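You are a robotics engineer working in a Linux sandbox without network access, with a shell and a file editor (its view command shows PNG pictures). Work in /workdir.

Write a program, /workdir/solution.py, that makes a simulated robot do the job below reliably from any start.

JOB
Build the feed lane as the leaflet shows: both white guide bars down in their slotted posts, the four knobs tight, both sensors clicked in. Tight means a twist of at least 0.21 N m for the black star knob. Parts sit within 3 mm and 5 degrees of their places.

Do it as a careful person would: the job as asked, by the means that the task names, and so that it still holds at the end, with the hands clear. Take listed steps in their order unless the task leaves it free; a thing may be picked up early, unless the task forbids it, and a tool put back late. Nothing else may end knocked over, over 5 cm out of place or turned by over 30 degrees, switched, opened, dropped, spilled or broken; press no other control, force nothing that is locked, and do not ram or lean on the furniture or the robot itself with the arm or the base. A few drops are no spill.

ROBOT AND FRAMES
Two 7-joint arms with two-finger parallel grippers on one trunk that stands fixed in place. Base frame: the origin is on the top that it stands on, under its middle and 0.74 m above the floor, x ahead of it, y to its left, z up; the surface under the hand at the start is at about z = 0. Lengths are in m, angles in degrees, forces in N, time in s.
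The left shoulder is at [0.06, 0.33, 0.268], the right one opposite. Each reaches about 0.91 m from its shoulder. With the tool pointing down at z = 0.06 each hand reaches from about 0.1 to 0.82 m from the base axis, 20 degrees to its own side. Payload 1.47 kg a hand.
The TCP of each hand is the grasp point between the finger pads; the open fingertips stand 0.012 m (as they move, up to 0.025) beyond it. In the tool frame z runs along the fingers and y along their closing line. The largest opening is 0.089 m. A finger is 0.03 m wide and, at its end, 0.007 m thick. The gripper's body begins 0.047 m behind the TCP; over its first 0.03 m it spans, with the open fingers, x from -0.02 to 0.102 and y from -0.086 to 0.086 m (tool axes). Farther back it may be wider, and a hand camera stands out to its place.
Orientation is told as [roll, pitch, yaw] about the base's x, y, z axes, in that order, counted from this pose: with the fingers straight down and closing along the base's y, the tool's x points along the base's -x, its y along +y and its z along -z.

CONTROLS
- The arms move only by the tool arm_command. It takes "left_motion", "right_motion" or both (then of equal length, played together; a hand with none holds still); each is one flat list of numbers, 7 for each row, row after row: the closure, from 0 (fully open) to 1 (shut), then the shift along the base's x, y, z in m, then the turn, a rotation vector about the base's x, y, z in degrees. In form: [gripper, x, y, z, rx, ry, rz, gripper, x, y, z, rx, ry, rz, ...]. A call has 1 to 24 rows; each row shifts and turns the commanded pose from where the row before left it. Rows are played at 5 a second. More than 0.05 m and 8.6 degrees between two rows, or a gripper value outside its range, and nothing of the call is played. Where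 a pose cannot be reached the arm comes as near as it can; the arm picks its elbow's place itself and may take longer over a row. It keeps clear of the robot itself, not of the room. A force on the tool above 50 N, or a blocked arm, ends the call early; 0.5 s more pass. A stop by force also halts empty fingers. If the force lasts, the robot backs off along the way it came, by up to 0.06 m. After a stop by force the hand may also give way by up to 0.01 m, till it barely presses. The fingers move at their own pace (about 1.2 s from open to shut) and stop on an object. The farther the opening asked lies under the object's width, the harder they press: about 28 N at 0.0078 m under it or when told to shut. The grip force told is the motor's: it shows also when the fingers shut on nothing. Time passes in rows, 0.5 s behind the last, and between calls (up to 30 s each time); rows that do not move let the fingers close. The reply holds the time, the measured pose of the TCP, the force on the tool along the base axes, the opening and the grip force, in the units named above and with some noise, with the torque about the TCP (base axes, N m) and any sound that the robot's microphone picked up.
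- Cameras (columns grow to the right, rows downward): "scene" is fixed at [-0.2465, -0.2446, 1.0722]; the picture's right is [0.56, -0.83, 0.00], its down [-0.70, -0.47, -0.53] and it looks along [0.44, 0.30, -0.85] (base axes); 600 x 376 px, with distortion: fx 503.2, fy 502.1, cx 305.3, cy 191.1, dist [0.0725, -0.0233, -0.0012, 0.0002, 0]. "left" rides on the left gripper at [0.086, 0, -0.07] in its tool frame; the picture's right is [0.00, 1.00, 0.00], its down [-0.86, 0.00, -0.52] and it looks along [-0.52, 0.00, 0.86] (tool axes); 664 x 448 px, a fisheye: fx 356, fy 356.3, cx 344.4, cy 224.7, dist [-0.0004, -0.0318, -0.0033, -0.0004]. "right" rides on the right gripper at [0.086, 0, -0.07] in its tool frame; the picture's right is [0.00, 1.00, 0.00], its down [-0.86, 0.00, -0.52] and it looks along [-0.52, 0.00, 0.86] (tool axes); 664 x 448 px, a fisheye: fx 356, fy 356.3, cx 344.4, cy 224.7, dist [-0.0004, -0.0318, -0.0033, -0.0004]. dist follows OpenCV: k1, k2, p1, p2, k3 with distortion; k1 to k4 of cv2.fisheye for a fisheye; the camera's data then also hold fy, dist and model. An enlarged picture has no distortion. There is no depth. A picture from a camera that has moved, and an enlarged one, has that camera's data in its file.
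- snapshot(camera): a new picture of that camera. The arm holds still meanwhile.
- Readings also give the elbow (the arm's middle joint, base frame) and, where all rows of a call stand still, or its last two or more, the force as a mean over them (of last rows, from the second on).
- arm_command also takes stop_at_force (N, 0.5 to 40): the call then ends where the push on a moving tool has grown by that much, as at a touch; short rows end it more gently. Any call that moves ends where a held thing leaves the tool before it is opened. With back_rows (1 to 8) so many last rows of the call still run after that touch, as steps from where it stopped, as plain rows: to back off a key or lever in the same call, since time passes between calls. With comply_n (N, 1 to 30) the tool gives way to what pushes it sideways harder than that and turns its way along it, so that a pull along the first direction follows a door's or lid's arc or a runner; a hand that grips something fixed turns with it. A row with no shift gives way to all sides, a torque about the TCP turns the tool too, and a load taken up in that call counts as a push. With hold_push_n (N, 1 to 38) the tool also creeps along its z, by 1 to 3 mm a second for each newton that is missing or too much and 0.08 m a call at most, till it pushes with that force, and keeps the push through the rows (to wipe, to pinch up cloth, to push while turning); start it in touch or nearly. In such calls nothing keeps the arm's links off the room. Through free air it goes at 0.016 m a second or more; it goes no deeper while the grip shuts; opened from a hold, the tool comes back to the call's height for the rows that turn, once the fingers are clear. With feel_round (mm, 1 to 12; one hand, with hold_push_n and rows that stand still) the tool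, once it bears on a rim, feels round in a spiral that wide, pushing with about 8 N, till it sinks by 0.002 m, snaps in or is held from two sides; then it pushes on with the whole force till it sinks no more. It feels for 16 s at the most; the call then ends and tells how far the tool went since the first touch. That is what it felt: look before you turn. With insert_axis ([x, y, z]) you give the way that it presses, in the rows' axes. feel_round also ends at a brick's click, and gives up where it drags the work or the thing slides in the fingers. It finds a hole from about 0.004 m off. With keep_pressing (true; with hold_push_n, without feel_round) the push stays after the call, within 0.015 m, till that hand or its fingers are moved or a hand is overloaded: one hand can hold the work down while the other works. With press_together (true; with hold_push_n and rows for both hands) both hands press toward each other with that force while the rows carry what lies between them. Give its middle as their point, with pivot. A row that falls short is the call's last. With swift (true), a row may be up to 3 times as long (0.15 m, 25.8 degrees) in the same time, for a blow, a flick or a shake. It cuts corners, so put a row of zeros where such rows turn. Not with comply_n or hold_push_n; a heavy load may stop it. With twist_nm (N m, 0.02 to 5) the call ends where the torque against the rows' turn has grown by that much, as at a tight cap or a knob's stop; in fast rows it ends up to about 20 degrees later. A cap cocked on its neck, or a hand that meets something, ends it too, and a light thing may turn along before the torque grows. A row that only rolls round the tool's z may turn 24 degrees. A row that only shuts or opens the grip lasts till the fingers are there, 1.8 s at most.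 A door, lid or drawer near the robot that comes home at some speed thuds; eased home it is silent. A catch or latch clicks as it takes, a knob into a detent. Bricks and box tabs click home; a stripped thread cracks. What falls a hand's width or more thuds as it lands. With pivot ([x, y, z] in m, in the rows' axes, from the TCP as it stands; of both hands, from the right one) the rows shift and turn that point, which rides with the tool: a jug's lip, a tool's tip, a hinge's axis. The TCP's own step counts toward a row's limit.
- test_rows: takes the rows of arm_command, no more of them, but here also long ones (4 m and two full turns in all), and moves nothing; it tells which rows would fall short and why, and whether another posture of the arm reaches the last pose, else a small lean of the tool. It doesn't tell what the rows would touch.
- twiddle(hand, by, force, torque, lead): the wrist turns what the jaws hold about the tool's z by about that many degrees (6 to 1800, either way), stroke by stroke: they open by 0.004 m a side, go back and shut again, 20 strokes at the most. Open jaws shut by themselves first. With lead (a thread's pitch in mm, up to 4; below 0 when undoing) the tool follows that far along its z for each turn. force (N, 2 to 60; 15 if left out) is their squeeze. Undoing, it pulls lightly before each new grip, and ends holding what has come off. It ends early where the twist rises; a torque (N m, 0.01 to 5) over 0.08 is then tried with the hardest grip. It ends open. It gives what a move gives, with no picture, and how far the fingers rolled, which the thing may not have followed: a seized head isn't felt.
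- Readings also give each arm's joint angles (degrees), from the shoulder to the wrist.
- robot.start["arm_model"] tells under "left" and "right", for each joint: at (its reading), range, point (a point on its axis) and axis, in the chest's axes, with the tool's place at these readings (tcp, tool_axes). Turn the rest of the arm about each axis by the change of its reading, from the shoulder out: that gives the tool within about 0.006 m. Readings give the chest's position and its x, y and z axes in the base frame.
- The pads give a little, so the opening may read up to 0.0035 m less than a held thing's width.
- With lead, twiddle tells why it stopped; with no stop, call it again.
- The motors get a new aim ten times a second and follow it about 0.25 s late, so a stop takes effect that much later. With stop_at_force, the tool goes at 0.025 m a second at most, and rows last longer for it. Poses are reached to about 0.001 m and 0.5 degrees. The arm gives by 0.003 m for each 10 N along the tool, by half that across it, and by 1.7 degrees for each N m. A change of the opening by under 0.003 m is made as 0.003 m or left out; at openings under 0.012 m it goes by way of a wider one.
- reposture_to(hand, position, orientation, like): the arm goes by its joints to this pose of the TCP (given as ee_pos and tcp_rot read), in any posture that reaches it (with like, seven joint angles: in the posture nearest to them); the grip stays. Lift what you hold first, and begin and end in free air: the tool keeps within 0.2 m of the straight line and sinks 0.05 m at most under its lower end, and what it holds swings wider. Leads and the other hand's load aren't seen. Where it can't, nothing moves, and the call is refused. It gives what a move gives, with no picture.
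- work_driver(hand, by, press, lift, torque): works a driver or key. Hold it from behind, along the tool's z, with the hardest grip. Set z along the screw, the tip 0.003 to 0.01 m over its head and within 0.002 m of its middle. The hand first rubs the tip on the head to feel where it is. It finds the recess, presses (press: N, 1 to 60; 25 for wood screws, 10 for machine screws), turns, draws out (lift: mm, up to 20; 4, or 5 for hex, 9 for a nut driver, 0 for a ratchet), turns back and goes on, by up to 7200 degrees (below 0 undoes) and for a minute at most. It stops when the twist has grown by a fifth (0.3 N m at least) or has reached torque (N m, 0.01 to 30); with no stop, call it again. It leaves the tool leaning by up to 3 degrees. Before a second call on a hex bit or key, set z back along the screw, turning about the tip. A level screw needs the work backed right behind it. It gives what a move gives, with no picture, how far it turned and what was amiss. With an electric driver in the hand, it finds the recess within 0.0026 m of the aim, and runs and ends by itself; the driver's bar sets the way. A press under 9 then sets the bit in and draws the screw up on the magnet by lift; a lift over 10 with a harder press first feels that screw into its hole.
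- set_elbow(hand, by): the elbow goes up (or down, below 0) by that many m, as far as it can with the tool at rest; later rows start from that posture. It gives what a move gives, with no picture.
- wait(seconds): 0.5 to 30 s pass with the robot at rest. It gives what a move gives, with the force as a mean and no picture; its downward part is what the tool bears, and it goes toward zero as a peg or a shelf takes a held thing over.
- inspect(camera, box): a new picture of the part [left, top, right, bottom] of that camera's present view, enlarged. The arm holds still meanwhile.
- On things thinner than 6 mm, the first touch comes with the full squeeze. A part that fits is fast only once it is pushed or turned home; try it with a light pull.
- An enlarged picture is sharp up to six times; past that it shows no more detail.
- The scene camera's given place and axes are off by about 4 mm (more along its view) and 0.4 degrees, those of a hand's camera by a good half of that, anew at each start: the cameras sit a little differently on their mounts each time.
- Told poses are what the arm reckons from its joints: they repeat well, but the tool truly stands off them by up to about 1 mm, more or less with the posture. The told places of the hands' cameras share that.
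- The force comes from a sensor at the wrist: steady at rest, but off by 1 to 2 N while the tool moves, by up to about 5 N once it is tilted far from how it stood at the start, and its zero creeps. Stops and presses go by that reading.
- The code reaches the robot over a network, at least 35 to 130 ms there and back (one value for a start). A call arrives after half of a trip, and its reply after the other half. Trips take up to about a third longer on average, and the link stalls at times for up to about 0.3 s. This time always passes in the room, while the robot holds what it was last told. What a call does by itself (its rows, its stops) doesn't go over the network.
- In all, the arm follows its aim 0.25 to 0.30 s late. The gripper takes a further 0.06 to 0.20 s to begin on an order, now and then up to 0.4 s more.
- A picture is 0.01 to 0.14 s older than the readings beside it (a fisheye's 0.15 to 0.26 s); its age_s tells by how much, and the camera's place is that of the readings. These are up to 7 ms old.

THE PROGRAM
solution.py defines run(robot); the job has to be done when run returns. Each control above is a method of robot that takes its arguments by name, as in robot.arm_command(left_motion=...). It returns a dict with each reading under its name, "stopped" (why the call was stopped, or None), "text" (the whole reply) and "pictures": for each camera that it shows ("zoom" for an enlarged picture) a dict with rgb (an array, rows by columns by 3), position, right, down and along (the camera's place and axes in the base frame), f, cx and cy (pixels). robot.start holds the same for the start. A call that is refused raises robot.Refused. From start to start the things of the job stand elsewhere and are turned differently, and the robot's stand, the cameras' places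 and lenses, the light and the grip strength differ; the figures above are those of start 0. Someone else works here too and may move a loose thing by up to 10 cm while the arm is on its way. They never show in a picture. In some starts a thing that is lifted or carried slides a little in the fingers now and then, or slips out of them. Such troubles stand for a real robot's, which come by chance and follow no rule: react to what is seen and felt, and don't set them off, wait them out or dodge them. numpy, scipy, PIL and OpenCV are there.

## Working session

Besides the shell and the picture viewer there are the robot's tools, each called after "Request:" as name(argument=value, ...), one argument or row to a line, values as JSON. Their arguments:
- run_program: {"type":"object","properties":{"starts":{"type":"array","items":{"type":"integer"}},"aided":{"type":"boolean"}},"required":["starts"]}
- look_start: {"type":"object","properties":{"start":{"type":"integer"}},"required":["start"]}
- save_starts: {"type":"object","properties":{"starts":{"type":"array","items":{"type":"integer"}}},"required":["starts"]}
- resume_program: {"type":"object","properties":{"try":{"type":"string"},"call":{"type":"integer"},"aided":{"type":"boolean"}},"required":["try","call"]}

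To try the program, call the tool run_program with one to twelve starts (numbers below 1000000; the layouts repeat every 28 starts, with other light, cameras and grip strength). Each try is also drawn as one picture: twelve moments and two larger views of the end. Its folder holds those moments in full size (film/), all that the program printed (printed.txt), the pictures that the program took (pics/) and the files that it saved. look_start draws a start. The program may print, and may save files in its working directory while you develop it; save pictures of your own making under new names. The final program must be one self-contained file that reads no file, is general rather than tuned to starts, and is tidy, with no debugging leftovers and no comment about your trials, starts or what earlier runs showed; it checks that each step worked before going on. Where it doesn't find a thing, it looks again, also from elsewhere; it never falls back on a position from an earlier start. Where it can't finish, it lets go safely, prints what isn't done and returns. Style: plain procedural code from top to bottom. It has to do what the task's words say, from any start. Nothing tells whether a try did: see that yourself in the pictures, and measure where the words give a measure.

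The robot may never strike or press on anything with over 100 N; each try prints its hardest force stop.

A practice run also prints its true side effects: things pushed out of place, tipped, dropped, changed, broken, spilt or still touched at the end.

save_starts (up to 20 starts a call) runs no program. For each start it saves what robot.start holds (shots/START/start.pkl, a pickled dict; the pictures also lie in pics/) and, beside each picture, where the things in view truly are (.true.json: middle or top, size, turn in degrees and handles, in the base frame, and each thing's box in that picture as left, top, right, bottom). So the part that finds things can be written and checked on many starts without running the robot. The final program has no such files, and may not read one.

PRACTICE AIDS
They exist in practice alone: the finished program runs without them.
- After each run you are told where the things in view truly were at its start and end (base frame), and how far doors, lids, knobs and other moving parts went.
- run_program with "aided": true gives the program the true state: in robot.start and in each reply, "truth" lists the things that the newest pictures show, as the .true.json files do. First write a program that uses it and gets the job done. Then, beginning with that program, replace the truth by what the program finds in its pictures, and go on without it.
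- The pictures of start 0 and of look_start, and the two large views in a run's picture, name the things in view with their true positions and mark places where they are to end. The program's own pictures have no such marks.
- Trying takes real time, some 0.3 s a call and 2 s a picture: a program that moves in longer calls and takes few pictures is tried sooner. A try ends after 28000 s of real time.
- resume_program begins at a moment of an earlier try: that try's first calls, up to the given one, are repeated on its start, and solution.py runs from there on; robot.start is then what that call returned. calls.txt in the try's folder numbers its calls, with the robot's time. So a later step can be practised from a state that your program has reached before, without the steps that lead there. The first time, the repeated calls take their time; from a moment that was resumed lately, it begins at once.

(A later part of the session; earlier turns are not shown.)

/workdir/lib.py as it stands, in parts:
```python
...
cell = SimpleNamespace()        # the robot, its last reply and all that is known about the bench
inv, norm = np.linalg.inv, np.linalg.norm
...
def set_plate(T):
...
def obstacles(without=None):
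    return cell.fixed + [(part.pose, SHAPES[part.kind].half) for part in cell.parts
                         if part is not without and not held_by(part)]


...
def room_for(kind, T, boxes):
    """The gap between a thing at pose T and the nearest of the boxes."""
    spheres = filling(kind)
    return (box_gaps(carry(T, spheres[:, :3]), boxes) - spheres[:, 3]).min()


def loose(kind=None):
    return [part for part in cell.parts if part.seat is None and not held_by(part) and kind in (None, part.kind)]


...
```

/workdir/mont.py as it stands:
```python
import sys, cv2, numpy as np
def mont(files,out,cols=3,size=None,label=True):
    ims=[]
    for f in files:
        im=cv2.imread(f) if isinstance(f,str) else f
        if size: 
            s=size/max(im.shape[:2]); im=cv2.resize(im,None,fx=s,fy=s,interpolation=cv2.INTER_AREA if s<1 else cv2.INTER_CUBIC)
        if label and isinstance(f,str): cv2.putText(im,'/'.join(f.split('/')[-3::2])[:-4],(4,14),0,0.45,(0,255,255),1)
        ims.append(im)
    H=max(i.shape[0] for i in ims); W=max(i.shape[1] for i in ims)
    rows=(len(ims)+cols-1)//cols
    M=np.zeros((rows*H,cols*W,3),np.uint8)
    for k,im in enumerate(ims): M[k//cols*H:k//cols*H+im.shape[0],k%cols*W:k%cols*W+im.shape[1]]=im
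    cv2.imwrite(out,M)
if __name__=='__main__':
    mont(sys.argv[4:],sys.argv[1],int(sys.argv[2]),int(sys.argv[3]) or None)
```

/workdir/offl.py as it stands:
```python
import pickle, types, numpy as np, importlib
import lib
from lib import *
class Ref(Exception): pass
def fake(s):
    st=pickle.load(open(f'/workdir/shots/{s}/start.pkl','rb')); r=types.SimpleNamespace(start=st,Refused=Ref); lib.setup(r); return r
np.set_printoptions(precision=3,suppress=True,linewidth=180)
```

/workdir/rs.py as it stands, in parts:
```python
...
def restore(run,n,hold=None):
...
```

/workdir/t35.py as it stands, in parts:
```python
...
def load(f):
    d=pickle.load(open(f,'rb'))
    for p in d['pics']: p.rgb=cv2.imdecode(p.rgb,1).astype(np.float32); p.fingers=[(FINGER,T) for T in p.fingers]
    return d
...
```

```bash
cd /workdir; cat src/i_work.py; cat dbg.py
```

```text
# ------------------------------------------------------------------ picking up and setting down

def feel_toward(hand, T, push, step):
    """A straight move that ends at a touch; tells whether it did."""
    touched = bool(play(hand, rows_through(hand, [T], step, 2) + still(hand), stop_at_force=push))
    check_hold(hand)
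    return touched


def press(hand, push, rows=(), **options):
    """Creeps straight down until the tool pushes that hard, and keeps the push through the rows."""
    stopped = play(hand, still(hand, 2) + list(rows), hold_push_n=push, insert_axis=[0, 0, -1], **options)
    log("  pressed", push, options or "", (stopped or "")[:70], force(hand), extras())  # dbg
    check_hold(hand)


def slipped(hand):
    return bool(cell.held[hand]) and finger_gap(hand) < cell.held[hand].grasp.width - 0.006


def check_hold(hand):
    if slipped(hand):
        raise Trouble(f"the {cell.held[hand].kind} slipped out of the fingers")


def locate(part, pictures, slack):
    """Corrects a loose part's pose from close pictures; raises Trouble if it is not there any more."""
    spread = np.maximum(rest_spread(part.kind, part.pose, slack), (0, 0, 0.001, 0, 0, 0))
    if part.kind == "sensor":
        spread[3:5] = 3 if part.pose[2, 2] < 0.9 else 0.5
    if part.kind == "bar" and slack < 0.002:        # from close by its ends are out of sight
        spread[0] = 0.0001
    frame = flat(*part.pose[:3, 3], np.degrees(np.arctan2(part.pose[1, 0], part.pose[0, 0])))
    fit = refit(SHAPES[part.kind], part.pose, pictures, known_things(part), spread, 40, frame)
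    log("locate", part.kind, carry(inv(frame), fit.pose[:3, 3]) * 1000, turn_between(part.pose, fit.pose), fit.support, fit.shares[:2], fit.doubt[:3] * 1000)  # dbg
    keep(pictures, "locate", part.kind, fit.pose)  # dbg
    if fit.support < max(0.75 * BELIEF[part.kind][1], 0.2) or fit.shares[:2].min() < 0.12:
        forget(part)
        raise Trouble(f"the {part.kind} is not where it was seen")
    part.pose = fit.pose


def look_again(hand, part):
    """Makes sure of a part, and of what lies round it, from where the hand hovers."""
    play(hand, still(hand))
    picture = snapshot(hand)
    try:
        locate(part, [picture], 0.003)
    finally:
        notice(picture)


def pick(part, route):
    hand, grasp = route.hand, route.move.grasp
    go_to(route)
    cell.closure[hand] = 1 - route.move.gap / FULL_GAP
    look_again(hand, part)
    move = pick_move(part, grasp, part.pose)
    if not move:
        raise Trouble(f"there is no room round the {part.kind}")
    start, out, tool, *lifts = move.poses[1:]
    cell.closure[hand] = 1 - move.gap / FULL_GAP
    glide(hand, start, raised(out, 0.025))
    locate(part, [enlargement(hand, corners_of(part.kind, part.pose))], 0.001)
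    tool, back = part.pose @ grasp.tool, apart(out, tool)[0]
    glide(hand, backed(tool, back))
    if feel_toward(hand, tool, 5, 0.005):
        forget(part)
        raise Trouble(f"the fingers met something on the way to the {part.kind}")
    offset, idle = carry(inv(tcp(hand)), tool[:3, 3]), torque(hand)
    set_gap(hand, grasp.width - 0.01)
    play(hand, still(hand, 2))
    log("grip", finger_gap(hand) * 1000, offset * 1000, force(hand))  # dbg
    if not -0.004 < finger_gap(hand) - grasp.width < 0.003:
        forget(part)
        raise Trouble(f"the fingers did not close on the {part.kind} as expected")
    if part.kind in ("strip", "block", "bridge"):       # long things may have been moved lengthwise in the meantime
        locate(part, [snapshot(hand)], 0.001)
    part.grip, part.grasp, cell.held[hand] = pose(offset * (1, 0, 1)) @ inv(grasp.tool), grasp, part
    shift = tcp(hand) @ inv(move.tool)
    glide(hand, shift @ lifts[0], step=0.005)
    if part.kind == "bar" and norm(torque(hand) - idle) > 0.2:
        glide(hand, shift @ move.tool, step=0.005)
        forget(part)
        raise Trouble("the bar was not taken by its middle")
    glide(hand, *(shift @ T for T in lifts[1:]), step=0.02)
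    check_hold(hand)


def shove(part, route):
    """Pushes a part over the bench with the shut fingers, and looks where it went."""
    hand, (_, out, tool, *leaving) = route.hand, route.move.poses
    go_to(route)
    cell.setbacks.append(cell.trying)
    glide(hand, out)
    if not feel_toward(hand, tool, 5, 0.005):
        jammed = feel_toward(hand, route.move.beyond, 8, 0.004)
        log("pushed", jammed, (tcp(hand)[:3, 3] - tool[:3, 3]) * 1000, force(hand))  # dbg
        glide(hand, nudged(tcp(hand), (leaving[0] - route.move.beyond)[:3, 3]))
    forget(part)
    rise(hand)
    survey([part.kind], everywhere=False)


def measure_grip(hand, pictures):
    """Corrects the pose of the held part in the fingers, where it may have slid or turned."""
    part = cell.held[hand]
    form, things, tool = SHAPES[part.kind], known_things(part), tcp(hand)
    lengthwise = 0.02 if part.kind == "bar" else 1      # the ends of a held bar are out of sight
    fits = [refit(form, tool @ part.grip, pictures, things, (lengthwise * slide, 0.0005, slide, 0.3, turn, 0.3), starts, tool)
            for slide, turn, starts in ((0.001, 1, 24), (0.005, 6, 100))]
    fit = fits[1] if fits[1].support > fits[0].support + 0.05 else fits[0]
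    change = inv(tool) @ fit.pose @ inv(part.grip)
    log("in hand", change[:3, 3] * 1000, turn_between(np.eye(4), change), np.array([f.support for f in fits]), fit.shares[:3])  # dbg
    keep(pictures, "grip", part.kind, fit.pose)  # dbg
    part.grip = inv(tool) @ fit.pose
    return fit.support


def let_go(hand):
    part = cell.held[hand]
    part.pose = place_of(part)
    set_gap(hand, part.grasp.width + 0.008)
    cell.held[hand] = None
    rise(hand)


def rise(hand):
    """Draws the hand up until it, and what it holds, is over everything on the bench."""
    step = 0.01 if cell.held[hand] else 0.03
    if cleared(tcp(hand), present_gripper(hand))[2, 3] > tcp(hand)[2, 3] + 0.015:
        glide(hand, raised(tcp(hand), 0.02) if cell.held[hand] else backed(tcp(hand), 0.04), step=0.01, slack=0.025)
        glide(hand, cleared(tcp(hand), present_gripper(hand)), step=step, slack=0.012)


def bring(hand, goals):
    """Carries the held part over one of the goals, and tells which."""
    part = cell.held[hand]
    moves = filter(None, (place_move(part, part.grasp, goal) for goal in goals))
    options = [(move.cost + strain(hand, move) + apart(tcp(hand), move.tool)[1] / 200, hand, (move,)) for move in moves]
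    routes = easiest(options, 80)
    if not routes:
        raise Trouble(f"the {part.kind} cannot be brought to its place")
    go_to(routes[0])
    check_hold(hand)
    return routes[0].move.goal


def set_down(hand, goals):
    """Puts the held part on the bench at one of the goals."""
    part, goal = cell.held[hand], bring(hand, goals)
    measure_grip(hand, [snapshot(hand)])
    glide(hand, raised(goal @ inv(part.grip), 0.04))
    measure_grip(hand, [snapshot(hand), enlargement(hand, corners_of(part.kind, place_of(part)))])
    tool = goal @ inv(part.grip)
    glide(hand, raised(tool, 0.01))
    feel_toward(hand, raised(tool, -0.015), 3, 0.002)
    log("set down", (tcp(hand)[:3, 3] - tool[:3, 3]) * 1000)  # dbg
    let_go(hand)
    part.pose = goal


# ------------------------------------------------------------------ fitting

# How far above its seat a part can first meet what it goes on or into.
ENTRY = {"strip": 0.005, "block": 0.005, "post": 0.134, "bar": 0.1, "bridge": 0.029, "knob": 0.009, "sensor": 0.024}
# How high a part may still seem to stand when it is down; the pockets are only 5 mm deep.
SEATED = {"strip": 0.0022, "block": 0.0022, "post": 0.0022, "bar": 0.006, "bridge": 0.004, "knob": 0.0035, "sensor": 0.004}
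THREAD = 0.008      # how far a knob goes down as it is screwed on
TWIST, SWING = 0.35, 30     # N m to which a knob is tightened; degrees to each side of a stroke by hand


def measure_base(kind, pictures, near):
    """The shift that takes what a part goes on from where it is known to where these pictures show it."""
    form, T, things = PLATE, cell.plate, known_things()[1:]
    if kind == "sensor":
        bridge = min((p for p in cell.parts if p.kind == "bridge"), key=lambda p: norm(p.pose[:3, 3] - near))
        form, T, things = SHAPES["bridge"], bridge.pose, known_things(bridge)
    fit = refit(form, T, pictures, things, (0.001, 0.001, 0.001, 0.1, 0.1, 0.2), 40, pose(near))
    shift = fit.pose @ inv(T)
    log("base", (carry(shift, near) - near) * 1000, turn_between(np.eye(4), shift), fit.support, fit.doubt[:3] * 1000)  # dbg
    keep(pictures, "plate", "bridge" if kind == "sensor" else "plate", fit.pose)  # dbg
    return shift if fit.support > 0.25 else np.eye(4)


def line_up(hand, goal):
    """Looks at the held part and at its place, and brings it just over the entry. Gives the tool's pose for the goal."""
    part = cell.held[hand]
    entry = ENTRY[part.kind]
    glide(hand, raised(goal @ inv(part.grip), entry + 0.025))
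    mouth = carry(goal, (0, 0, entry - SHAPES[part.kind].half[2]))
    region = np.vstack([corners_of(part.kind, place_of(part)), mouth + 0.03 * BOX_CORNERS[:4] * (1, 1, 0)])
    pictures = [snapshot(hand), enlargement(hand, region)]
    measure_grip(hand, pictures)
    if part.kind != "bar":          # a held bar hides the plate
        goal = measure_base(part.kind, pictures, mouth) @ goal
    tool = goal @ inv(part.grip)
    glide(hand, raised(tool, entry + 0.008), step=0.01)
    return tool


def height_over(hand, tool):
    return tcp(hand)[2, 3] - tool[2, 3]


def work_down(hand, goal):
    """Lowers the held part until it bears at the goal, feeling round wherever it catches."""
    kind = cell.held[hand].kind
    for _ in range(4):
        tool = line_up(hand, goal)
        if not feel_toward(hand, raised(tool, ENTRY[kind] - 0.02), 4, 0.002) and ENTRY[kind] > 0.016:
            feel_toward(hand, raised(tool, -0.01), 5, 0.004)
        log("sank", height_over(hand, tool) * 1000, force(hand))  # dbg
        before = np.inf
        while height_over(hand, tool) < before - 0.002:
            before = height_over(hand, tool)
            for push, options in ((5, {}), (10, {"feel_round": 4})):
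                press(hand, push, **options)
                log("  at", (tcp(hand)[:3, 3] - tool[:3, 3]) * 1000)  # dbg
                if height_over(hand, tool) < SEATED[kind]:
                    return
        glide(hand, raised(tcp(hand), ENTRY[kind] + 0.012 - height_over(hand, tool)), step=0.008, slack=0.02)
    raise Trouble(f"the {kind} does not go in")


def lower_bar(hand, goal):
    """Lowers a bar into both slots. An end that lands on its post twists the wrist; the bar is then moved away from it."""
    entry, stride, last = ENTRY["bar"], 0.002, 0
    for _ in range(7):
        tool = line_up(hand, goal)
        idle = torque(hand)
        glide(hand, raised(tool, entry - 0.004), step=0.002)
        lever = np.cross((0, 0, 1), torque(hand) - idle) @ goal[:3, 0]
        log("bar lever", lever, torque(hand) - idle, force(hand))  # dbg
        if abs(lever) < 0.13:
            for _ in range(7):
                feel_toward(hand, raised(tcp(hand), -0.008 - height_over(hand, tool)), 7, 0.004)
                log("sank", height_over(hand, tool) * 1000, force(hand), torque(hand) - idle)  # dbg
                if height_over(hand, tool) < SEATED["bar"]:
                    return
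                glide(hand, nudged(tcp(hand), 0.001 * unit(force(hand) * (1, 1, 0))))
            break
        stride, last = stride / 2 if lever * last < 0 else stride, lever
        goal = goal @ pose((-stride * np.sign(lever), 0, 0))
        glide(hand, raised(tcp(hand), entry + 0.015 - height_over(hand, tool)), step=0.008)
    raise Trouble("the bar does not go in")


def shows_colour(picture, kind, T):
    """Whether the top of a part at pose T has the part's colour, as far as the picture shows it."""
    form, eye = SHAPES[kind], picture.pose[:3, 3]
    marks = rectangle(-0.006, 0, 0.008, 0.01) if kind == "post" else CORNERS * np.maximum(0.4 * form.half, form.half - 0.008)[:2]
    pixels = to_top_view(eye, carry(T, np.c_[marks, np.full(4, form.half[2])]))[None]
    colours, free = colour_maps(picture)
    return not colours or (sample(np.float32(free & ~colours[form.colour]), pixels) > 0.5).sum() < 2


def check_seat(hand, part, goal):
    """Looks whether a part that was let go sits at the goal, and raises Trouble if not."""
    corners = corners_of(part.kind, goal)
    views = [[snapshot(hand), enlargement(hand, corners)]]
    if part.kind == "strip":        # its height shows only from the side
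        aside = view_from_above(goal[:3, 3] + (0.13, 0, 0), 0.27) or view_from_above(goal[:3, 3] - (0.13, 0, 0), 0.27)
        views += [[aside, enlargement(aside.hand, corners)]] if aside else []
    for view in views:
        back = inv(measure_base(part.kind, view, goal[:3, 3]))
        for picture in view:
            picture.pose, picture.fingers = back @ picture.pose, [(form, back @ T) for form, T in picture.fingers]
    pictures = sum(views, [])
    fit = refit(SHAPES[part.kind], goal, pictures, known_things(part), (0.001, 0.001, 0.003, 1, 1, 0.5), 60)
    shift, angle = fit.pose[:3, 3] - goal[:3, 3], apart(goal, fit.pose)[1]
    log("seat", part.kind, shift * 1000, turn_between(goal, fit.pose), fit.support, fit.doubt[:3] * 1000)  # dbg
    keep(pictures, "after", part.kind, fit.pose)  # dbg
    # An empty seat shares many edges with an angular part.
    if fit.support < 0.3 or not (SHAPES[part.kind].spins or all(shows_colour(view[0], part.kind, fit.pose) for view in views)):
        forget(part)
        raise Trouble(f"the {part.kind} is not on its seat")
    if norm(shift[:2]) > 0.003 or shift[2] > SEATED[part.kind] + 0.0005 or angle > 5:
        part.pose = fit.pose if part.seat is None else goal
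        raise Trouble(f"the {part.kind} does not sit right")


def fit_in(hand, goals, seat):
    """Puts the held part on its seat. Knobs and sensors have yet to be made fast after that."""
    part, goal = cell.held[hand], bring(hand, goals)
    resting = raised(goal, THREAD) if part.kind == "knob" else goal
    cell.heard = ""
    try:
        (lower_bar if part.kind == "bar" else work_down)(hand, resting)
    except Trouble:
        play(hand, still(hand, 4))
        if not slipped(hand):       # a part that slips out here may well drop into its seat
            raise
        log("slipped over the seat")  # dbg
    let_go(hand)
    check_seat(hand, part, resting)
    part.pose, part.seat, part.fast = goal, seat, part.kind != "knob" and (part.kind != "sensor" or "snap" in cell.heard)


def twiddle_down(hand):
    """Screws a knob down by rolling the wrist; tells whether it got tight."""
    top = tcp(hand)
    for _ in range(6):
        stopped = call("twiddle", hand=hand, by=1800, force=20, torque=TWIST, lead=1.25)
        cell.aim[hand] = tcp(hand)
        log("twiddle", stopped, height_over(hand, top) * 1000, joints(hand), extras())  # dbg
        if stopped or height_over(hand, top) < -THREAD - 0.003:
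            break
    return "twist" in (stopped or "")


def swing_down(hand, gap):
    """Screws a knob down by swinging the hand, which may be tilted, round it; tells whether it got tight."""
    def rows(opening, angle=0, count=1):
        return [[1 - opening / FULL_GAP, 0, 0, 0, 0, 0, angle / count]] * count

    for stroke in range(45):
        stopped = play(hand, rows(gap) + rows(gap, 2 * SWING if stroke else SWING, 8) + rows(gap) + rows(0.015)) or \
            play(hand, rows(0.015, -2 * SWING, 12), twist_nm=TWIST)
        if stopped:
            log("stroke", stroke, stopped[:80], finger_gap(hand) * 1000, torque(hand), force(hand))  # dbg
            return "torque grew" in stopped
    return False


def tighten(part):
    """Turns a knob that sits on its stud until it is down on the bridge and tight."""
    route = plan_reach(part, -0.008, 0.042, (0, 15, -15, 25, -25), SWING)
    hand, tool = route.hand, route.move.tool
    log("reach", hand, slant_of(tool), route.cost, route.way[-1])  # dbg
    go_to(route)
    set_gap(hand, route.move.gap)
    upright = slant_of(tool) < 5
    if feel_toward(hand, raised(tool, 0.01 * upright), 5, 0.005):
        raise Trouble("the fingers met something on the way to the knob")
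    tight = upright and twiddle_down(hand) or swing_down(hand, route.move.gap)
    set_gap(hand, route.move.gap)
    glide(hand, raised(tcp(hand), -height_over(hand, route.move.poses[0])), step=0.01, slack=0.02)
    check_seat(hand, part, part.pose)
    if not tight:
        raise Trouble("the knob is not tight yet")
    part.fast = True


def click_in(part):
    """Presses on a sensor that sits in its bridge until it snaps in."""
    route = plan_reach(part, SHAPES["sensor"].half[2], 0)
    hand, tool = route.hand, route.move.tool
    go_to(route)
    glide(hand, raised(tool, 0.012))
    feel_toward(hand, raised(tool, -0.004), 3, 0.002)
    log("touch", height_over(hand, tool) * 1000, force(hand), extras())  # dbg
    for push in (28, 37):
        if "snap" not in cell.heard:
            press(hand, push)
            log("  at", (tcp(hand)[:3, 3] - tool[:3, 3]) * 1000)  # dbg
    glide(hand, route.move.poses[0], step=0.01, slack=0.02)
    check_seat(hand, part, part.pose)
    if "snap" not in cell.heard:
        raise Trouble("the sensor did not click")
    part.fast = True


# ------------------------------------------------------------------ the job

def open_seats(kind):
    taken = [part.seat for part in cell.parts if part.kind == kind]
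    return sorted(((n, cell.plate @ T) for n, T in enumerate(seats(kind)) if n not in taken), key=lambda s: s[1][1, 3])


def move_out(part, seat, most_cost=np.inf):
    """Takes a part to a better place on the bench; tells whether there was a way."""
    plan = plan_relay(part, seat)
    if not plan or plan.cost > most_cost:
        return False
    log("relay", part.kind, plan.route.hand, part.pose[:3, 3], plan.goals[0][:3, 3], slant_of(plan.route.move.tool), plan.cost)  # dbg
    pick(part, plan.route)
    set_down(plan.route.hand, plan.goals)
    return True


def slide_out(part):
    route = plan_push(part)
    if route:
        log("push", part.kind, route.hand, part.pose[:3, 3], (route.move.beyond - route.move.tool)[:3, 3], slant_of(route.move.tool), route.cost)  # dbg
        shove(part, route)
    return bool(route)


def near(kind, T, part, distance):
    return room_for(kind, T, [(part.pose, SHAPES[part.kind].half)]) < distance


def clear_round(kind, spots):
    """Moves away one of the other parts that crowd a part of this kind at these poses; tells whether it did."""
    crowd = [p for p in loose() if p.kind in ORDER and p.kind != kind and any(near(kind, T, p, 0.06) for T in spots)]
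    return any(move_out(part, open_seats(part.kind)[0][1]) for part in crowd if open_seats(part.kind))


def fit_next(kind):
    """Brings one more part of a kind to its seat, or nearer to it, or clears what is in its way."""
    for _ in range(2):
        survey([kind], everywhere=not loose(kind))
    if not loose(kind):
        raise Impasse(f"no further {kind} is to be seen")
    parts, places = sorted(loose(kind), key=lambda part: part.pose[1, 3]), open_seats(kind)
    pairs = [(part, (seat, T)) for part, (seat, T) in list(zip(parts, places)) + list(product(parts, places))
             if not any(near(kind, T, p, 0.002) for p in loose() if p is not part)]
    for part, (seat, T) in pairs:
        plan = plan_fitting(part, part.pose, T)
        if plan and plan.route.cost > 4 and move_out(part, T, plan.cost - 3):
            return
        if plan:
            log("plan", kind, plan.route.hand, part.pose[:3, 3], seat, slant_of(plan.route.move.tool), plan.cost)  # dbg
            pick(part, plan.route)
            fit_in(plan.route.hand, plan.goals, seat)
            return
    if not (any(move_out(part, T) for part, (_, T) in pairs) or any(slide_out(part) for part in parts) or
            clear_round(kind, [part.pose for part in parts] + [T for _, T in places])):
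        cell.setbacks, cell.trying = [], None
        raise Trouble(f"no {kind} can be reached")


def clear_ahead(kind):
    """Moves away a later part that the growing lane would put out of reach; tells whether all is clear."""
    for part in loose():
        if part.sure and part.kind in ORDER[ORDER.index(kind) + 1:] and \
                room_for(part.kind, part.pose, cell.fixed[1:2]) < 0.15 and not at_its_turn(can_take, part, part.pose):
            log("ahead", part.kind, part.pose[:3, 3])  # dbg
            if move_out(part, open_seats(part.kind)[0][1]) or slide_out(part) or clear_round(part.kind, [part.pose]):
                return False
    return True


def recover():
    """After a trouble: brings both hands up over the bench, empty."""
    for hand in HANDS:
        part = cell.held[hand]
        play(hand, still(hand, 4))
        if slipped(hand):
            forget(part)
        if not cell.held[hand] and finger_gap(hand) > (1 - cell.closure[hand]) * FULL_GAP + 0.002:
            set_gap(hand, finger_gap(hand) + 0.009)
        rise(hand)
        if cell.held[hand]:
            set_down(hand, [T for spot in free_spots(part, tcp(hand)[:3, 3]) for T in resting_poses(part, spot)] or [part.pose])


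def attempt(step, *arguments):
    """Runs a step and, if it goes wrong, says why and makes the hands free again."""
    for action in (lambda: step(*arguments), recover, recover, recover, recover):
        cell.trying = None
        try:
            return action()
        except Trouble as trouble:
            print(f"Trouble: {trouble}.")
            cell.setbacks += [cell.trying] if cell.trying else []
    raise Impasse("the hands could not be made free")


def setup(robot):
    cell.robot, cell.reply, cell.rng = robot, robot.start, np.random.default_rng(0)
    cell.parts, cell.lost_at, cell.setbacks, cell.trying, cell.heard = [], None, [], None, ""
    cell.arms = {hand: build_arm(hand) for hand in HANDS}
    cell.mast = np.vstack([beads(*c) for c in MAST_CAPSULES])
    cell.closure = {hand: 0.0 for hand in HANDS}
    cell.held = {hand: None for hand in HANDS}
    cell.aim = {hand: tcp(hand) for hand in HANDS}
    cell.mount = {hand: np.eye(4) for hand in HANDS}
    cell.camera_place = {hand: carry(inv(tcp(hand)), robot.start["pictures"][hand]["position"]) for hand in HANDS}
    cell.lens = {hand: read_picture(hand, robot.start["pictures"][hand]) for hand in HANDS}
    # Until the plate is found, the leaflet and the walls are taken to be as near as they can be.
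    cell.fixed = [box((0.44, -2, 0), (0.7, 2, 0.3))]
    cell.bench = np.array([(-0.1, -0.9), (0.66, 0.9)])
    cell.wall_x, cell.wall_y = 0.66, min(-0.48, (present_spheres("right")[0] @ (0, 1, 0, -1)).min() - 0.02)


def still_to_do(kind):
    return COUNTS[kind] - sum(part.fast for part in cell.parts if part.kind == kind)


def build():
    for kind in ORDER:
        for _ in range(8 if kind in ("post", "bar") else 0):
            if attempt(clear_ahead, kind):
                break
        for _ in range(4 * COUNTS[kind] + 8):
            waiting = [part for part in cell.parts if part.seat is not None and not part.fast]
            checkpoint() if still_to_do(kind) else 0  # dbg
            if waiting:
                attempt(tighten if waiting[0].kind == "knob" else click_in, waiting[0])
            elif still_to_do(kind):
                attempt(fit_next, kind)
        if still_to_do(kind):
            raise Impasse(f"not every {kind} could be fitted")


def stand_back():
    """Empties the hands and takes them up, clear of the lane."""
    for hand, side in zip(HANDS, (1, -1)):
        if cell.held[hand]:
            press(hand, 3)
            let_go(hand)
        rise(hand)
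        aim_camera(hand, np.array([0.35, 0.35 * side, 0]), 0.5, yaws_near(present_yaw(hand)))


def run(robot):
    setup(robot)
    for steps in ((find_plate, calibrate, lambda: survey(COUNTS), build), (stand_back,)):
        try:
            for step in steps:
                step()
        except (Trouble, Impasse) as trouble:
            print(f"Stopped: {trouble}.")
    undone = [f"{still_to_do(kind)} of {COUNTS[kind]} {kind}s" for kind in ORDER if still_to_do(kind)]
    print("Not fitted: " + ", ".join(undone) + "." if undone else "The feed lane is built.")


# ---- dev harness
import pickle, zlib, base64, traceback
np.set_printoptions(precision=3, suppress=True, linewidth=200)
import builtins, time
DEV = SimpleNamespace(n=0, pics=[], t0=time.time(), keep=True, said=[], file=None, cap=1500)
def log(*a):
    if DEV.file is None: DEV.file = open('log.txt', 'w')
    builtins.print(f"[{DEV.n} {cell.reply.get('clock', 0):.0f}s]", *[np.round(x, 2 if np.abs(x).max() > 1.5 else 3) if isinstance(x, (float, np.ndarray, np.floating)) else x for x in a], flush=True, file=DEV.file)
def dev_print(text):
    log(text); DEV.said.append(f'{DEV.n}:{text}')
def keep(pictures, tag, kind, T):
    if not DEV.keep: return
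    out = []
    for p in pictures:
        q = SimpleNamespace(**vars(p)); q.rgb = cv2.imencode('.png', p.rgb.astype(np.uint8))[1]; q.slopes = q.colours = None; q.fingers = [F for _, F in p.fingers]; out.append(q)
    pickle.dump(dict(pics=out, tag=tag, kind=kind, T=T, parts=[dict(kind=p.kind, pose=place_of(p), seat=p.seat, held=held_by(p)) for p in cell.parts], plate=cell.plate), open(f'k_{DEV.n:04d}_{tag}.pkl', 'wb'))
def extras():
    r = cell.reply
    return {k[-28:]: v for k, v in r.items() if not k.startswith(('left_', 'right_', 'chest', 'head')) and 'allow' not in k and k not in ('clock', 'stopped', 'text', 'pictures', 'truth')} or ''
def checkpoint():
    st = {k: v for k, v in vars(cell).items() if k not in ('robot', 'reply', 'lens')}
    st['lens'] = {h: SimpleNamespace(**{**vars(l), 'rgb': np.zeros(l.rgb.shape[:2], np.uint8), 'fingers': [], 'slopes': None, 'colours': None}) for h, l in cell.lens.items()}
    open(f'state_{DEV.n}.b64', 'wb').write(base64.b64encode(zlib.compress(pickle.dumps(st))))
    log('checkpoint')
class Counted:
    def __init__(self, robot): self.r = robot; self.start = robot.start; self.Refused = robot.Refused
    def __getattr__(self, name):
        f = getattr(self.r, name)
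        def g(**k):
            DEV.n += 1
            if DEV.n > DEV.cap: raise SystemError('cap')
            r = f(**k)
            if r.get('stopped') and not {'stop_at_force', 'feel_round', 'torque'} & set(k): log(f'   <{name} stopped: {r["stopped"]}>')
            if name != 'twiddle' and r.get('heard'): log('   <heard', r['heard'], '>')
            DEV.pics.append((DEV.n, name, k, {a: b for a, b in r.items() if a not in ('pictures', 'truth', 'text')}))
            return r
        return g
real_run = run
def run(robot):
    robot = Counted(robot); globals()['print'] = dev_print
    try:
        if 'STATE' in globals():
            vars(cell).update(pickle.loads(zlib.decompress(base64.b64decode(STATE)))); cell.robot, cell.reply, DEV.n = robot, robot.start, CALL; vars(cell).setdefault('lost_at', None); vars(cell).setdefault('heard', ''); vars(cell).setdefault('camera_place', {h: np.array([.086, 0, -.07]) for h in HANDS}); cell.arms = {h: build_arm2(h) for h in HANDS}
            resumed()
        else:
            real_run(robot)
    except Exception:
        log(traceback.format_exc(limit=-6)); DEV.said.append(traceback.format_exc(limit=-2)[-400:])
    log('end', round(time.time() - DEV.t0), 's real', round(time.process_time()), 's cpu')
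    pickle.dump(DEV.pics, open('calls.pkl', 'wb'))
    builtins.print(len(DEV.said), 'said;', DEV.n, 'calls;', ' | '.join(t[:70] for t in DEV.said[:-1])[:300], DEV.said[-1:])
def resumed():
    build()

def build_arm2(hand):
    arm = cell.arms[hand]; mirror = np.array([1, -np.sign(arm.points[0][1]), 1])
    groups = [(link, beads(arm.points[0] + mirror * a, arm.points[0] + mirror * b, r)) for link, a, b, r in ARM_CAPSULES]
    arm.spheres, arm.links = np.vstack([s for _, s in groups]), np.concatenate([[link] * len(s) for link, s in groups])
    return arm
```

```bash
cd /workdir; ls layouts shots runs | head -150 | tr '\n' ' '; echo; cat t14.py; cat t31.py; cat rs.py; cat t37.py; cat kv.py
```

```text
layouts: 0.pkl 1.pkl 10.pkl 11.pkl 12.pkl 13.pkl 2.pkl 3.pkl 4.pkl 5.pkl 6.pkl 7.pkl 8.pkl 9.pkl  runs: 002_start1 003_start0 004_start0 005_start0 006_start0 007_start4 008_start4 009_start4 010_start4 011_start4 012_start0 012_start6 013_start1 013_start10 013_start11 013_start12 013_start13 013_start2 013_start3 013_start4 013_start5 013_start7 013_start8 013_start9 014_start1 014_start11 014_start5 015_start0 015_start1 015_start12 015_start5 015_start6 015_start7 016_start4 017_start0 017_start10 017_start3 017_start4 017_start8 017_start9 018_start1 018_start11 018_start12 018_start13 018_start2 018_start28 018_start31 018_start37 018_start4 018_start5 018_start6 018_start7 019_start28 020_start28 021_start1 021_start12 021_start13 021_start14 021_start15 021_start16 021_start17 021_start18 021_start19 021_start28 021_start6 021_start7 022_start0  shots: 0 1 10 11 12 13 2 3 4 5 6 7 8 9 
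# offline: plan the whole job on a saved layout
from devp import *
import sys
def layout(s):
    fake(s); plate,parts=pickle.load(open(f'layouts/{s}.pkl','rb')); set_plate(plate); cell.parts=parts
    for p in parts:
        p.fast=False; p.sure=True
        if p.kind=='sensor' and s==7 and p.pose[0,3]>0.1: p.pose=flat(*p.pose[:3,3],-90)@pose(turn=(0,96,0))
        if p.kind=='sensor' and s==13 and p.pose[0,3]<0.2: p.pose=flat(*p.pose[:3,3],45.6)@pose(turn=(0,90,0))
def job(s):
    layout(s); print(s,end=' ')
    def pk(part,route): cell.cur=part; cell.sl=f"{round(slant_of(route.move.tool)) or ''}"+(f'*{route.cost:.0f}' if route.cost>2 else '')
    def fi(hand,goals,seat):
        cell.cur.pose=goals[0]; cell.cur.seat=seat; print(f'{cell.cur.kind[:2]}{hand[0].upper()}{cell.sl or ""}',end='')
        if cell.cur.kind in('knob','sensor'):
            r=plan_reach(cell.cur,*((-0.008, 0.042, (0, 15, -15, 25, -25), SWING) if cell.cur.kind=='knob' else (0.027,0))); print(f'+{r.hand[0]}'+(f'*{r.cost:.0f}' if r.cost>2 else ''),end='')
    def sd(hand,goals): cell.cur.pose=goals[0]; print(f'({cell.cur.kind[:2]}{hand[0].upper()}{cell.sl or ""}>{goals[0][0,3]:.2f},{goals[0][1,3]:.2f}{"U" if cell.cur.kind=="sensor" and goals[0][2,2]>.9 else ""})',end='')
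    def dg(part,r): sh=(r.move.beyond-r.move.tool)[:3,3]; inw=np.sign(sh@part.pose[:3,0])*part.pose[:3,0]; part.pose=nudged(part.pose,(sh+(sh@inw)*inw)/2,np.degrees(np.cross(sh,inw)/.24)) if part.kind=='strip' else nudged(part.pose,sh); print(f'<push {part.kind[:2]}{r.hand[0].upper()}{slant_of(r.move.tool):.0f}*{r.cost:.0f} {sh[:2]}>',end='')
    lib.pick,lib.fit_in,lib.set_down,lib.shove,lib.survey,lib.log=pk,fi,sd,dg,lambda *k,**o:None,lambda *a:print('AHEAD',a[1],end=' ') if a[0]=='ahead' else None
    for kind in ORDER:
        t0=time.time()
        if kind in ('post','bar'): any(clear_ahead(kind) for _ in range(8)); print(f'[{time.time()-t0:.0f}]' if time.time()-t0>4 else '',end='')
        for _ in range(8):
            if not loose(kind) or not open_seats(kind): break
            t0=time.time()
            try: fit_next(kind)
            except Trouble as e: print('!!',e,[p.pose[:3,3] for p in loose(kind)],end=' '); break
            finally: print(f'[{time.time()-t0:.0f}]' if time.time()-t0>4 else '',end=' ',flush=True)
    print()
if __name__=='__main__':
    for s in map(int,sys.argv[1:]): job(s)
from t14 import *
def show_push(s,kind,pick,remove=()):
    layout(s); p=min(loose(kind),key=pick)
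    cell.parts=[q for q in cell.parts if q is p or q.kind not in remove]
    t0=time.time(); r=plan_push(p)
    if r: print(s,kind,p.pose[:3,3],r.hand,'shift',(r.move.beyond-r.move.tool)[:2,3],'z',r.move.tool[:3,2],'x',r.move.tool[:3,0],'tips',carry(r.move.tool,(0,0,tip_reach(0))),'cost',round(r.cost,1),r.way[len(r.way)//2].round(),round(time.time()-t0))
    else: print(s,kind,'none',round(time.time()-t0))
    sys.stdout.flush()
if __name__=='__main__':
    show_push(6,'strip',lambda p:p.pose[0,3],('strip',))
    show_push(12,'strip',lambda p:p.pose[0,3],('strip',))
    show_push(13,'sensor',lambda p:p.pose[0,3],('strip','block'))
    show_push(7,'sensor',lambda p:-p.pose[0,3],('strip','block'))
from kv import *
import zlib,base64,re
def restore(run,n,hold=None):
    s=int(run.split('start')[1]); fake(s%28 if s%28<14 else 0)
    cs=sorted(int(re.findall(r'state_(\d+)',f)[0]) for f in glob.glob(f'runs/{run}/state_*.b64')); c=max(x for x in cs if x<=n)
    st=pickle.loads(zlib.decompress(base64.b64decode(open(f'runs/{run}/state_{c}.b64').read()))); lens=cell.lens; vars(cell).update(st)
    cell.arms={h:build_arm2(h) for h in HANDS}
    C={c[0]:c for c in pickle.load(open(f'runs/{run}/calls.pkl','rb'))}
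    while 'left_ee_pos' not in C[n][3]: n-=1
    cell.reply=C[n][3]; cell.aim={h:tcp(h) for h in HANDS}
    if hold:
        h,kind=hold; p=min(loose(kind),key=lambda p:norm(p.pose[:2,3]-tcp(h)[:2,3])); cell.held[h]=p
        p.grasp=min(seat_grasps(kind),key=lambda g:apart(p.pose@g.tool,tcp(h))[1]); p.grip=inv(p.grasp.tool)
    return C
from kv import *
fake(0)
ims=[]
for run,P,n0 in (('021_start1',(0.175,0.217,0.014),810),('021_start14',(0.035,-0.057,0.014),700),('021_start15',(0.309,0.019,0.014),700)):
    best=[]
    for f in sorted(glob.glob(f'runs/{run}/k_*_survey.pkl')):
        n=int(f[-15:-11])
        if n<n0 or len(best)>45: continue
        k=kload(f); p=k['pics'][0]; u=project(p,P)
        if 40<u[0]<620 and 40<u[1]<400 and not behind_spheres(np.array([P]),p.pose[:3,3],p.spheres).any(): best.append((norm(p.pose[:3,3]-P),n,p,u))
    best.sort(key=lambda b:b[0])
    for d,n,p,u in (best[0],best[2],best[5]):
        im=cv2.resize(cv2.getRectSubPix(p.rgb,(64,64),tuple(map(float,u))),None,fx=4,fy=4,interpolation=cv2.INTER_CUBIC)*1.6
        cv2.putText(im,f'{run[4:]} {n} {d:.2f}',(3,14),0,.5,(255,255,0),1); ims.append(im)
show(ims,cols=5)
from devp import *
import glob, sys
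def kload(f):
    k=pickle.load(open(f,'rb'))
    for p in k['pics']:
        p.rgb=cv2.imdecode(p.rgb,1).astype(np.float32); p.fingers=[(FINGER,T) for T in p.fingers]
    return k
def kthings(k,skip=None): return [(PLATE,k['plate'])]+[(SHAPES[p['kind']],p['pose']) for p in k['parts'] if not (skip and p['held'])]
def kview(run,n,which=-1,scale=1,gain=1.3):
    fs=sorted(glob.glob(f'runs/{run}/k_{n:04d}_*.pkl')); ks=[kload(f) for f in fs]; p=ks[0]['pics'][which]
    things=[(SHAPES[q['kind']],q['pose']) for q in ks[-1]['parts'] if norm(q['pose'][:3,3]-ks[0]['T'][:3,3])>0.02 or len(ks)>1 and not q['held']]
    im=cv2.resize(np.clip(p.rgb*gain,0,255).astype(np.uint8),None,fx=scale,fy=scale,interpolation=cv2.INTER_CUBIC)
    for k in ks:
        th=things+[(SHAPES[j['kind']],j['T']) for j in ks if j is not k]
        pts,_=visible_edges(p,SHAPES[k['kind']],k['T'],th)
        for u,v in (project(p,carry(k['T'],pts))+0.5)*scale-0.5: cv2.circle(im,(int(round(u*16)),int(round(v*16))),10,(0,255,255) if k['kind']=='plate' else (255,0,255),-1,cv2.LINE_AA,4)
    cv2.putText(im,f'{run} {n} {ks[0]["tag"]}',(5,20),0,0.6,(255,255,0),1)
    return im
if __name__=='__main__':
    fake(0); ims=[]
    for a in sys.argv[2:]:
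        n,w=(a.split(':')+['-1'])[:2]; ims.append(kview(sys.argv[1],int(n),int(w)))
    print([i.shape for i in ims]); show(ims,'m1.png',int(os.environ.get('COLS',3)))
```

```bash
cd /workdir; cat devp.py; cat > t40.py <<'EOF'
from rs import *
for s in range(14,20):
    run=f'021_start{s}'
    c=min(int(re.findall(r'state_(\d+)',f)[0]) for f in glob.glob(f'runs/{run}/state_*.b64'))
    restore(run,c); pickle.dump((cell.plate,cell.parts),open(f'layouts/{s}.pkl','wb'))
for s in range(20):
    fake(0); plate,parts=pickle.load(open(f'layouts/{s}.pkl','rb')); set_plate(plate); cell.parts=parts
    out=[]
    for p in loose('strip'):
        L=inv(plate)@p.pose; out.append(f"({L[0,3]:.3f},{L[1,3]:.3f},{np.degrees(np.arctan(L[0,0]/L[1,0])):.0f}deg gap {1000*room_for('strip',p.pose,cell.fixed):.0f}/{1000*room_for('strip',p.pose,obstacles(p)[len(cell.fixed):]):.0f})")
    print(s,plate[:2,3],len(parts),*out)
EOF
OMP_NUM_THREADS=1 python3 t40.py
```

```text
from offl import *
import dev, json, os
NOM=np.eye(4); NOM[:3,0]=(0,1,0); NOM[:3,1]=(-0.8572,0,-0.515); NOM[:3,2]=(-0.515,0,0.8572); NOM[:3,3]=(0.0866,0,-0.0698)
def fpic(path,hand='right',gap=0.0888,robot=False):
    d=dev.load(path); p=lib.read_picture(hand,d)
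    if not robot:
        tool=p.pose@inv(NOM); g=hand_spheres(gap); p.spheres=np.c_[carry(tool,g[:,:3]),g[:,3]]
    return p
def draw(p,items,things=(),scale=1,gain=1.0):
    im=cv2.resize(np.clip(p.rgb*gain,0,255).astype(np.uint8),None,fx=scale,fy=scale,interpolation=cv2.INTER_CUBIC)
    for form,T in items:
        pts,_=visible_edges(p,form,T,things)
        for u,v in (project(p,carry(T,pts))+0.5)*scale-0.5:
            cv2.circle(im,(int(round(u*16)),int(round(v*16))),8,(0,255,255),-1,cv2.LINE_AA,4)
    return im
def yaw_of(T): return np.degrees(np.arctan2(T[1,0],T[0,0]))
def data(run):
    d=pickle.load(open(f'/workdir/runs/{run}/data.pkl','rb'))
    for p in d['pics']:
        p.rgb=p.rgb.astype(np.float32); p.fingers=[(FINGER,T) for T in p.fingers]
    return d
from mont import mont
def show(ims,name='m1.png',cols=3,size=None): mont([np.ascontiguousarray(np.clip(i,0,255).astype(np.uint8)[:,:,::-1]) for i in ims],'/workdir/pics/'+name,cols,size)
RUNS={s:('012' if s in (0,6) else '013')+f'_start{s}' for s in range(14)}
def vis_idx(picture,form,T,things=()):
    eye=picture.pose[:3,3]; pts=pts_of(picture,form,T); px=project(picture,carry(T,pts))
    keep=((px>4)&(px<np.array(picture.rgb.shape[1::-1])-5)).all(axis=1); pl=carry(T,pts[keep])
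    keep[keep]=~(behind_spheres(pl,eye,picture.spheres)|hidden(pl,eye,[(form,T),*things,*picture.fingers])); return keep
def pts_of(picture,form,T):
    e=form.edges; return e[:,:3]+e[:,6:7]*unit(np.cross(e[:,3:6],carry(inv(T),picture.pose[:3,3])-e[:,:3]))
def lin(make,dims,names,picture,place,v,spread,width,things=()):
    """normal equations rows for own values and dims"""
    form=make(dims); T=place(v,picture); k=vis_idx(picture,form,T,things)
    if k.sum()<5: return None
    P=pts_of(picture,form,T)[k]; px=project(picture,carry(T,P)); tg=project(picture,carry(T,P+form.edges[k,3:6]))-px; n=unit(tg)@[[0,1],[-1,0]]
    g=norm(carry(T,P)-picture.pose[:3,3],axis=1)/picture.f[0]
    J=[((project(picture,carry(place(v+d,picture),P))-px)*n).sum(1)*100*g for d in 0.01*np.diag(spread)]
    for nm in names:
        f2=make({**dims,nm:dims[nm]+1e-6})
        if len(f2.edges)!=len(form.edges): f2=make({**dims,nm:dims[nm]-1e-6}); sg=-1
        else: sg=1
        J.append(sg*((project(picture,carry(T,pts_of(picture,f2,T)[k]))-px)*n).sum(1)*1000*g)
    wh,st=edge_candidates(picture,px,n,int(3*width/np.median(g))+4); wh=wh*g[:,None]
    w=np.maximum(width,0.7*g)[:,None]; m=st*np.exp(-.5*(wh/w)**2); sh=m/(m.sum(1,keepdims=True)+.25)*np.minimum(norm(tg,axis=1)/5,1)[:,None]*0.1/w**2
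    J=np.array(J).T; return (J.T*sh.sum(1))@J, (sh*wh).sum(1)@J
def caldata(s):
    d=data(RUNS[s]); M=pickle.load(open('/workdir/mounts.pkl','rb'))[s]; d['plate']=M['plate']
    for p in d['pics']: p.pose=p.pose@M[p.hand]
    return d
def tpose(t):
    T=flat(*t['centre'],t['yaw'])
    if t['tilt']>45: T=T@pose(turn=(0,t['tilt'],0))
    return T
0 [0.235 0.201] 18 (0.180,0.007,-5deg gap 29/22) (0.132,-0.019,-0deg gap 41/22)
1 [ 0.285 -0.15 ] 15 (0.192,0.094,7deg gap 14/49) (0.114,0.005,6deg gap 11/49)
2 [ 0.234 -0.2  ] 18 (0.166,0.061,2deg gap 48/18) (0.115,0.054,-3deg gap 19/23)
3 [0.235 0.199] 18 (0.116,-0.011,7deg gap 11/27) (0.176,0.077,-4deg gap 36/22)
4 [ 0.285 -0.25 ] 18 (0.166,0.070,-1deg gap 51/23) (0.124,0.060,0deg gap 32/23)
5 [ 0.285 -0.15 ] 17 (0.127,-0.000,2deg gap 31/20) (0.182,0.013,-7deg gap 23/19)
6 [ 0.286 -0.25 ] 18 (0.099,0.012,1deg gap 5/37) (0.174,0.006,-8deg gap 29/38)
7 [ 0.285 -0.249] 18 (0.108,0.024,0deg gap 16/53) (0.183,-0.007,-1deg gap 33/34)
8 [ 0.285 -0.2  ] 14 (0.112,0.023,4deg gap 13/27) (0.173,-0.005,-5deg gap 36/28)
9 [0.284 0.05 ] 17 (0.178,0.002,-2deg gap 36/43)
10 [0.284 0.049] 17 (0.195,-0.010,2deg gap 21/31)
11 [ 0.284 -0.149] 18 (0.185,-0.008,-10deg gap 16/20) (0.112,0.018,5deg gap 11/27)
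12 [ 0.285 -0.051] 18 (0.105,0.067,1deg gap 12/25) (0.165,-0.004,-8deg gap 39/26)
13 [ 0.287 -0.15 ] 18 (0.108,0.040,6deg gap 5/44) (0.171,-0.009,3deg gap 41/28)
14 [ 0.285 -0.249] 18 (0.168,-0.010,-6deg gap 38/32) (0.104,0.010,-3deg gap 6/39)
15 [ 0.286 -0.25 ] 18 (0.164,-0.022,2deg gap 52/20) (0.115,0.027,5deg gap 15/28)
16 [0.284 0.15 ] 20 (0.166,0.075,1deg gap 50/45) (0.098,-0.006,-3deg gap 1/13)
17 [0.285 0.05 ] 18 (0.184,0.042,-6deg gap 24/44) (0.116,0.006,-1deg gap 22/10)
18 [ 0.285 -0.25 ] 18 (0.133,-0.009,6deg gap 30/22) (-0.161,0.104,-24deg gap 25/31)
19 [0.285 0.15 ] 18 (0.155,0.071,-7deg gap 50/21) (0.099,0.027,-2deg gap 4/19)
```

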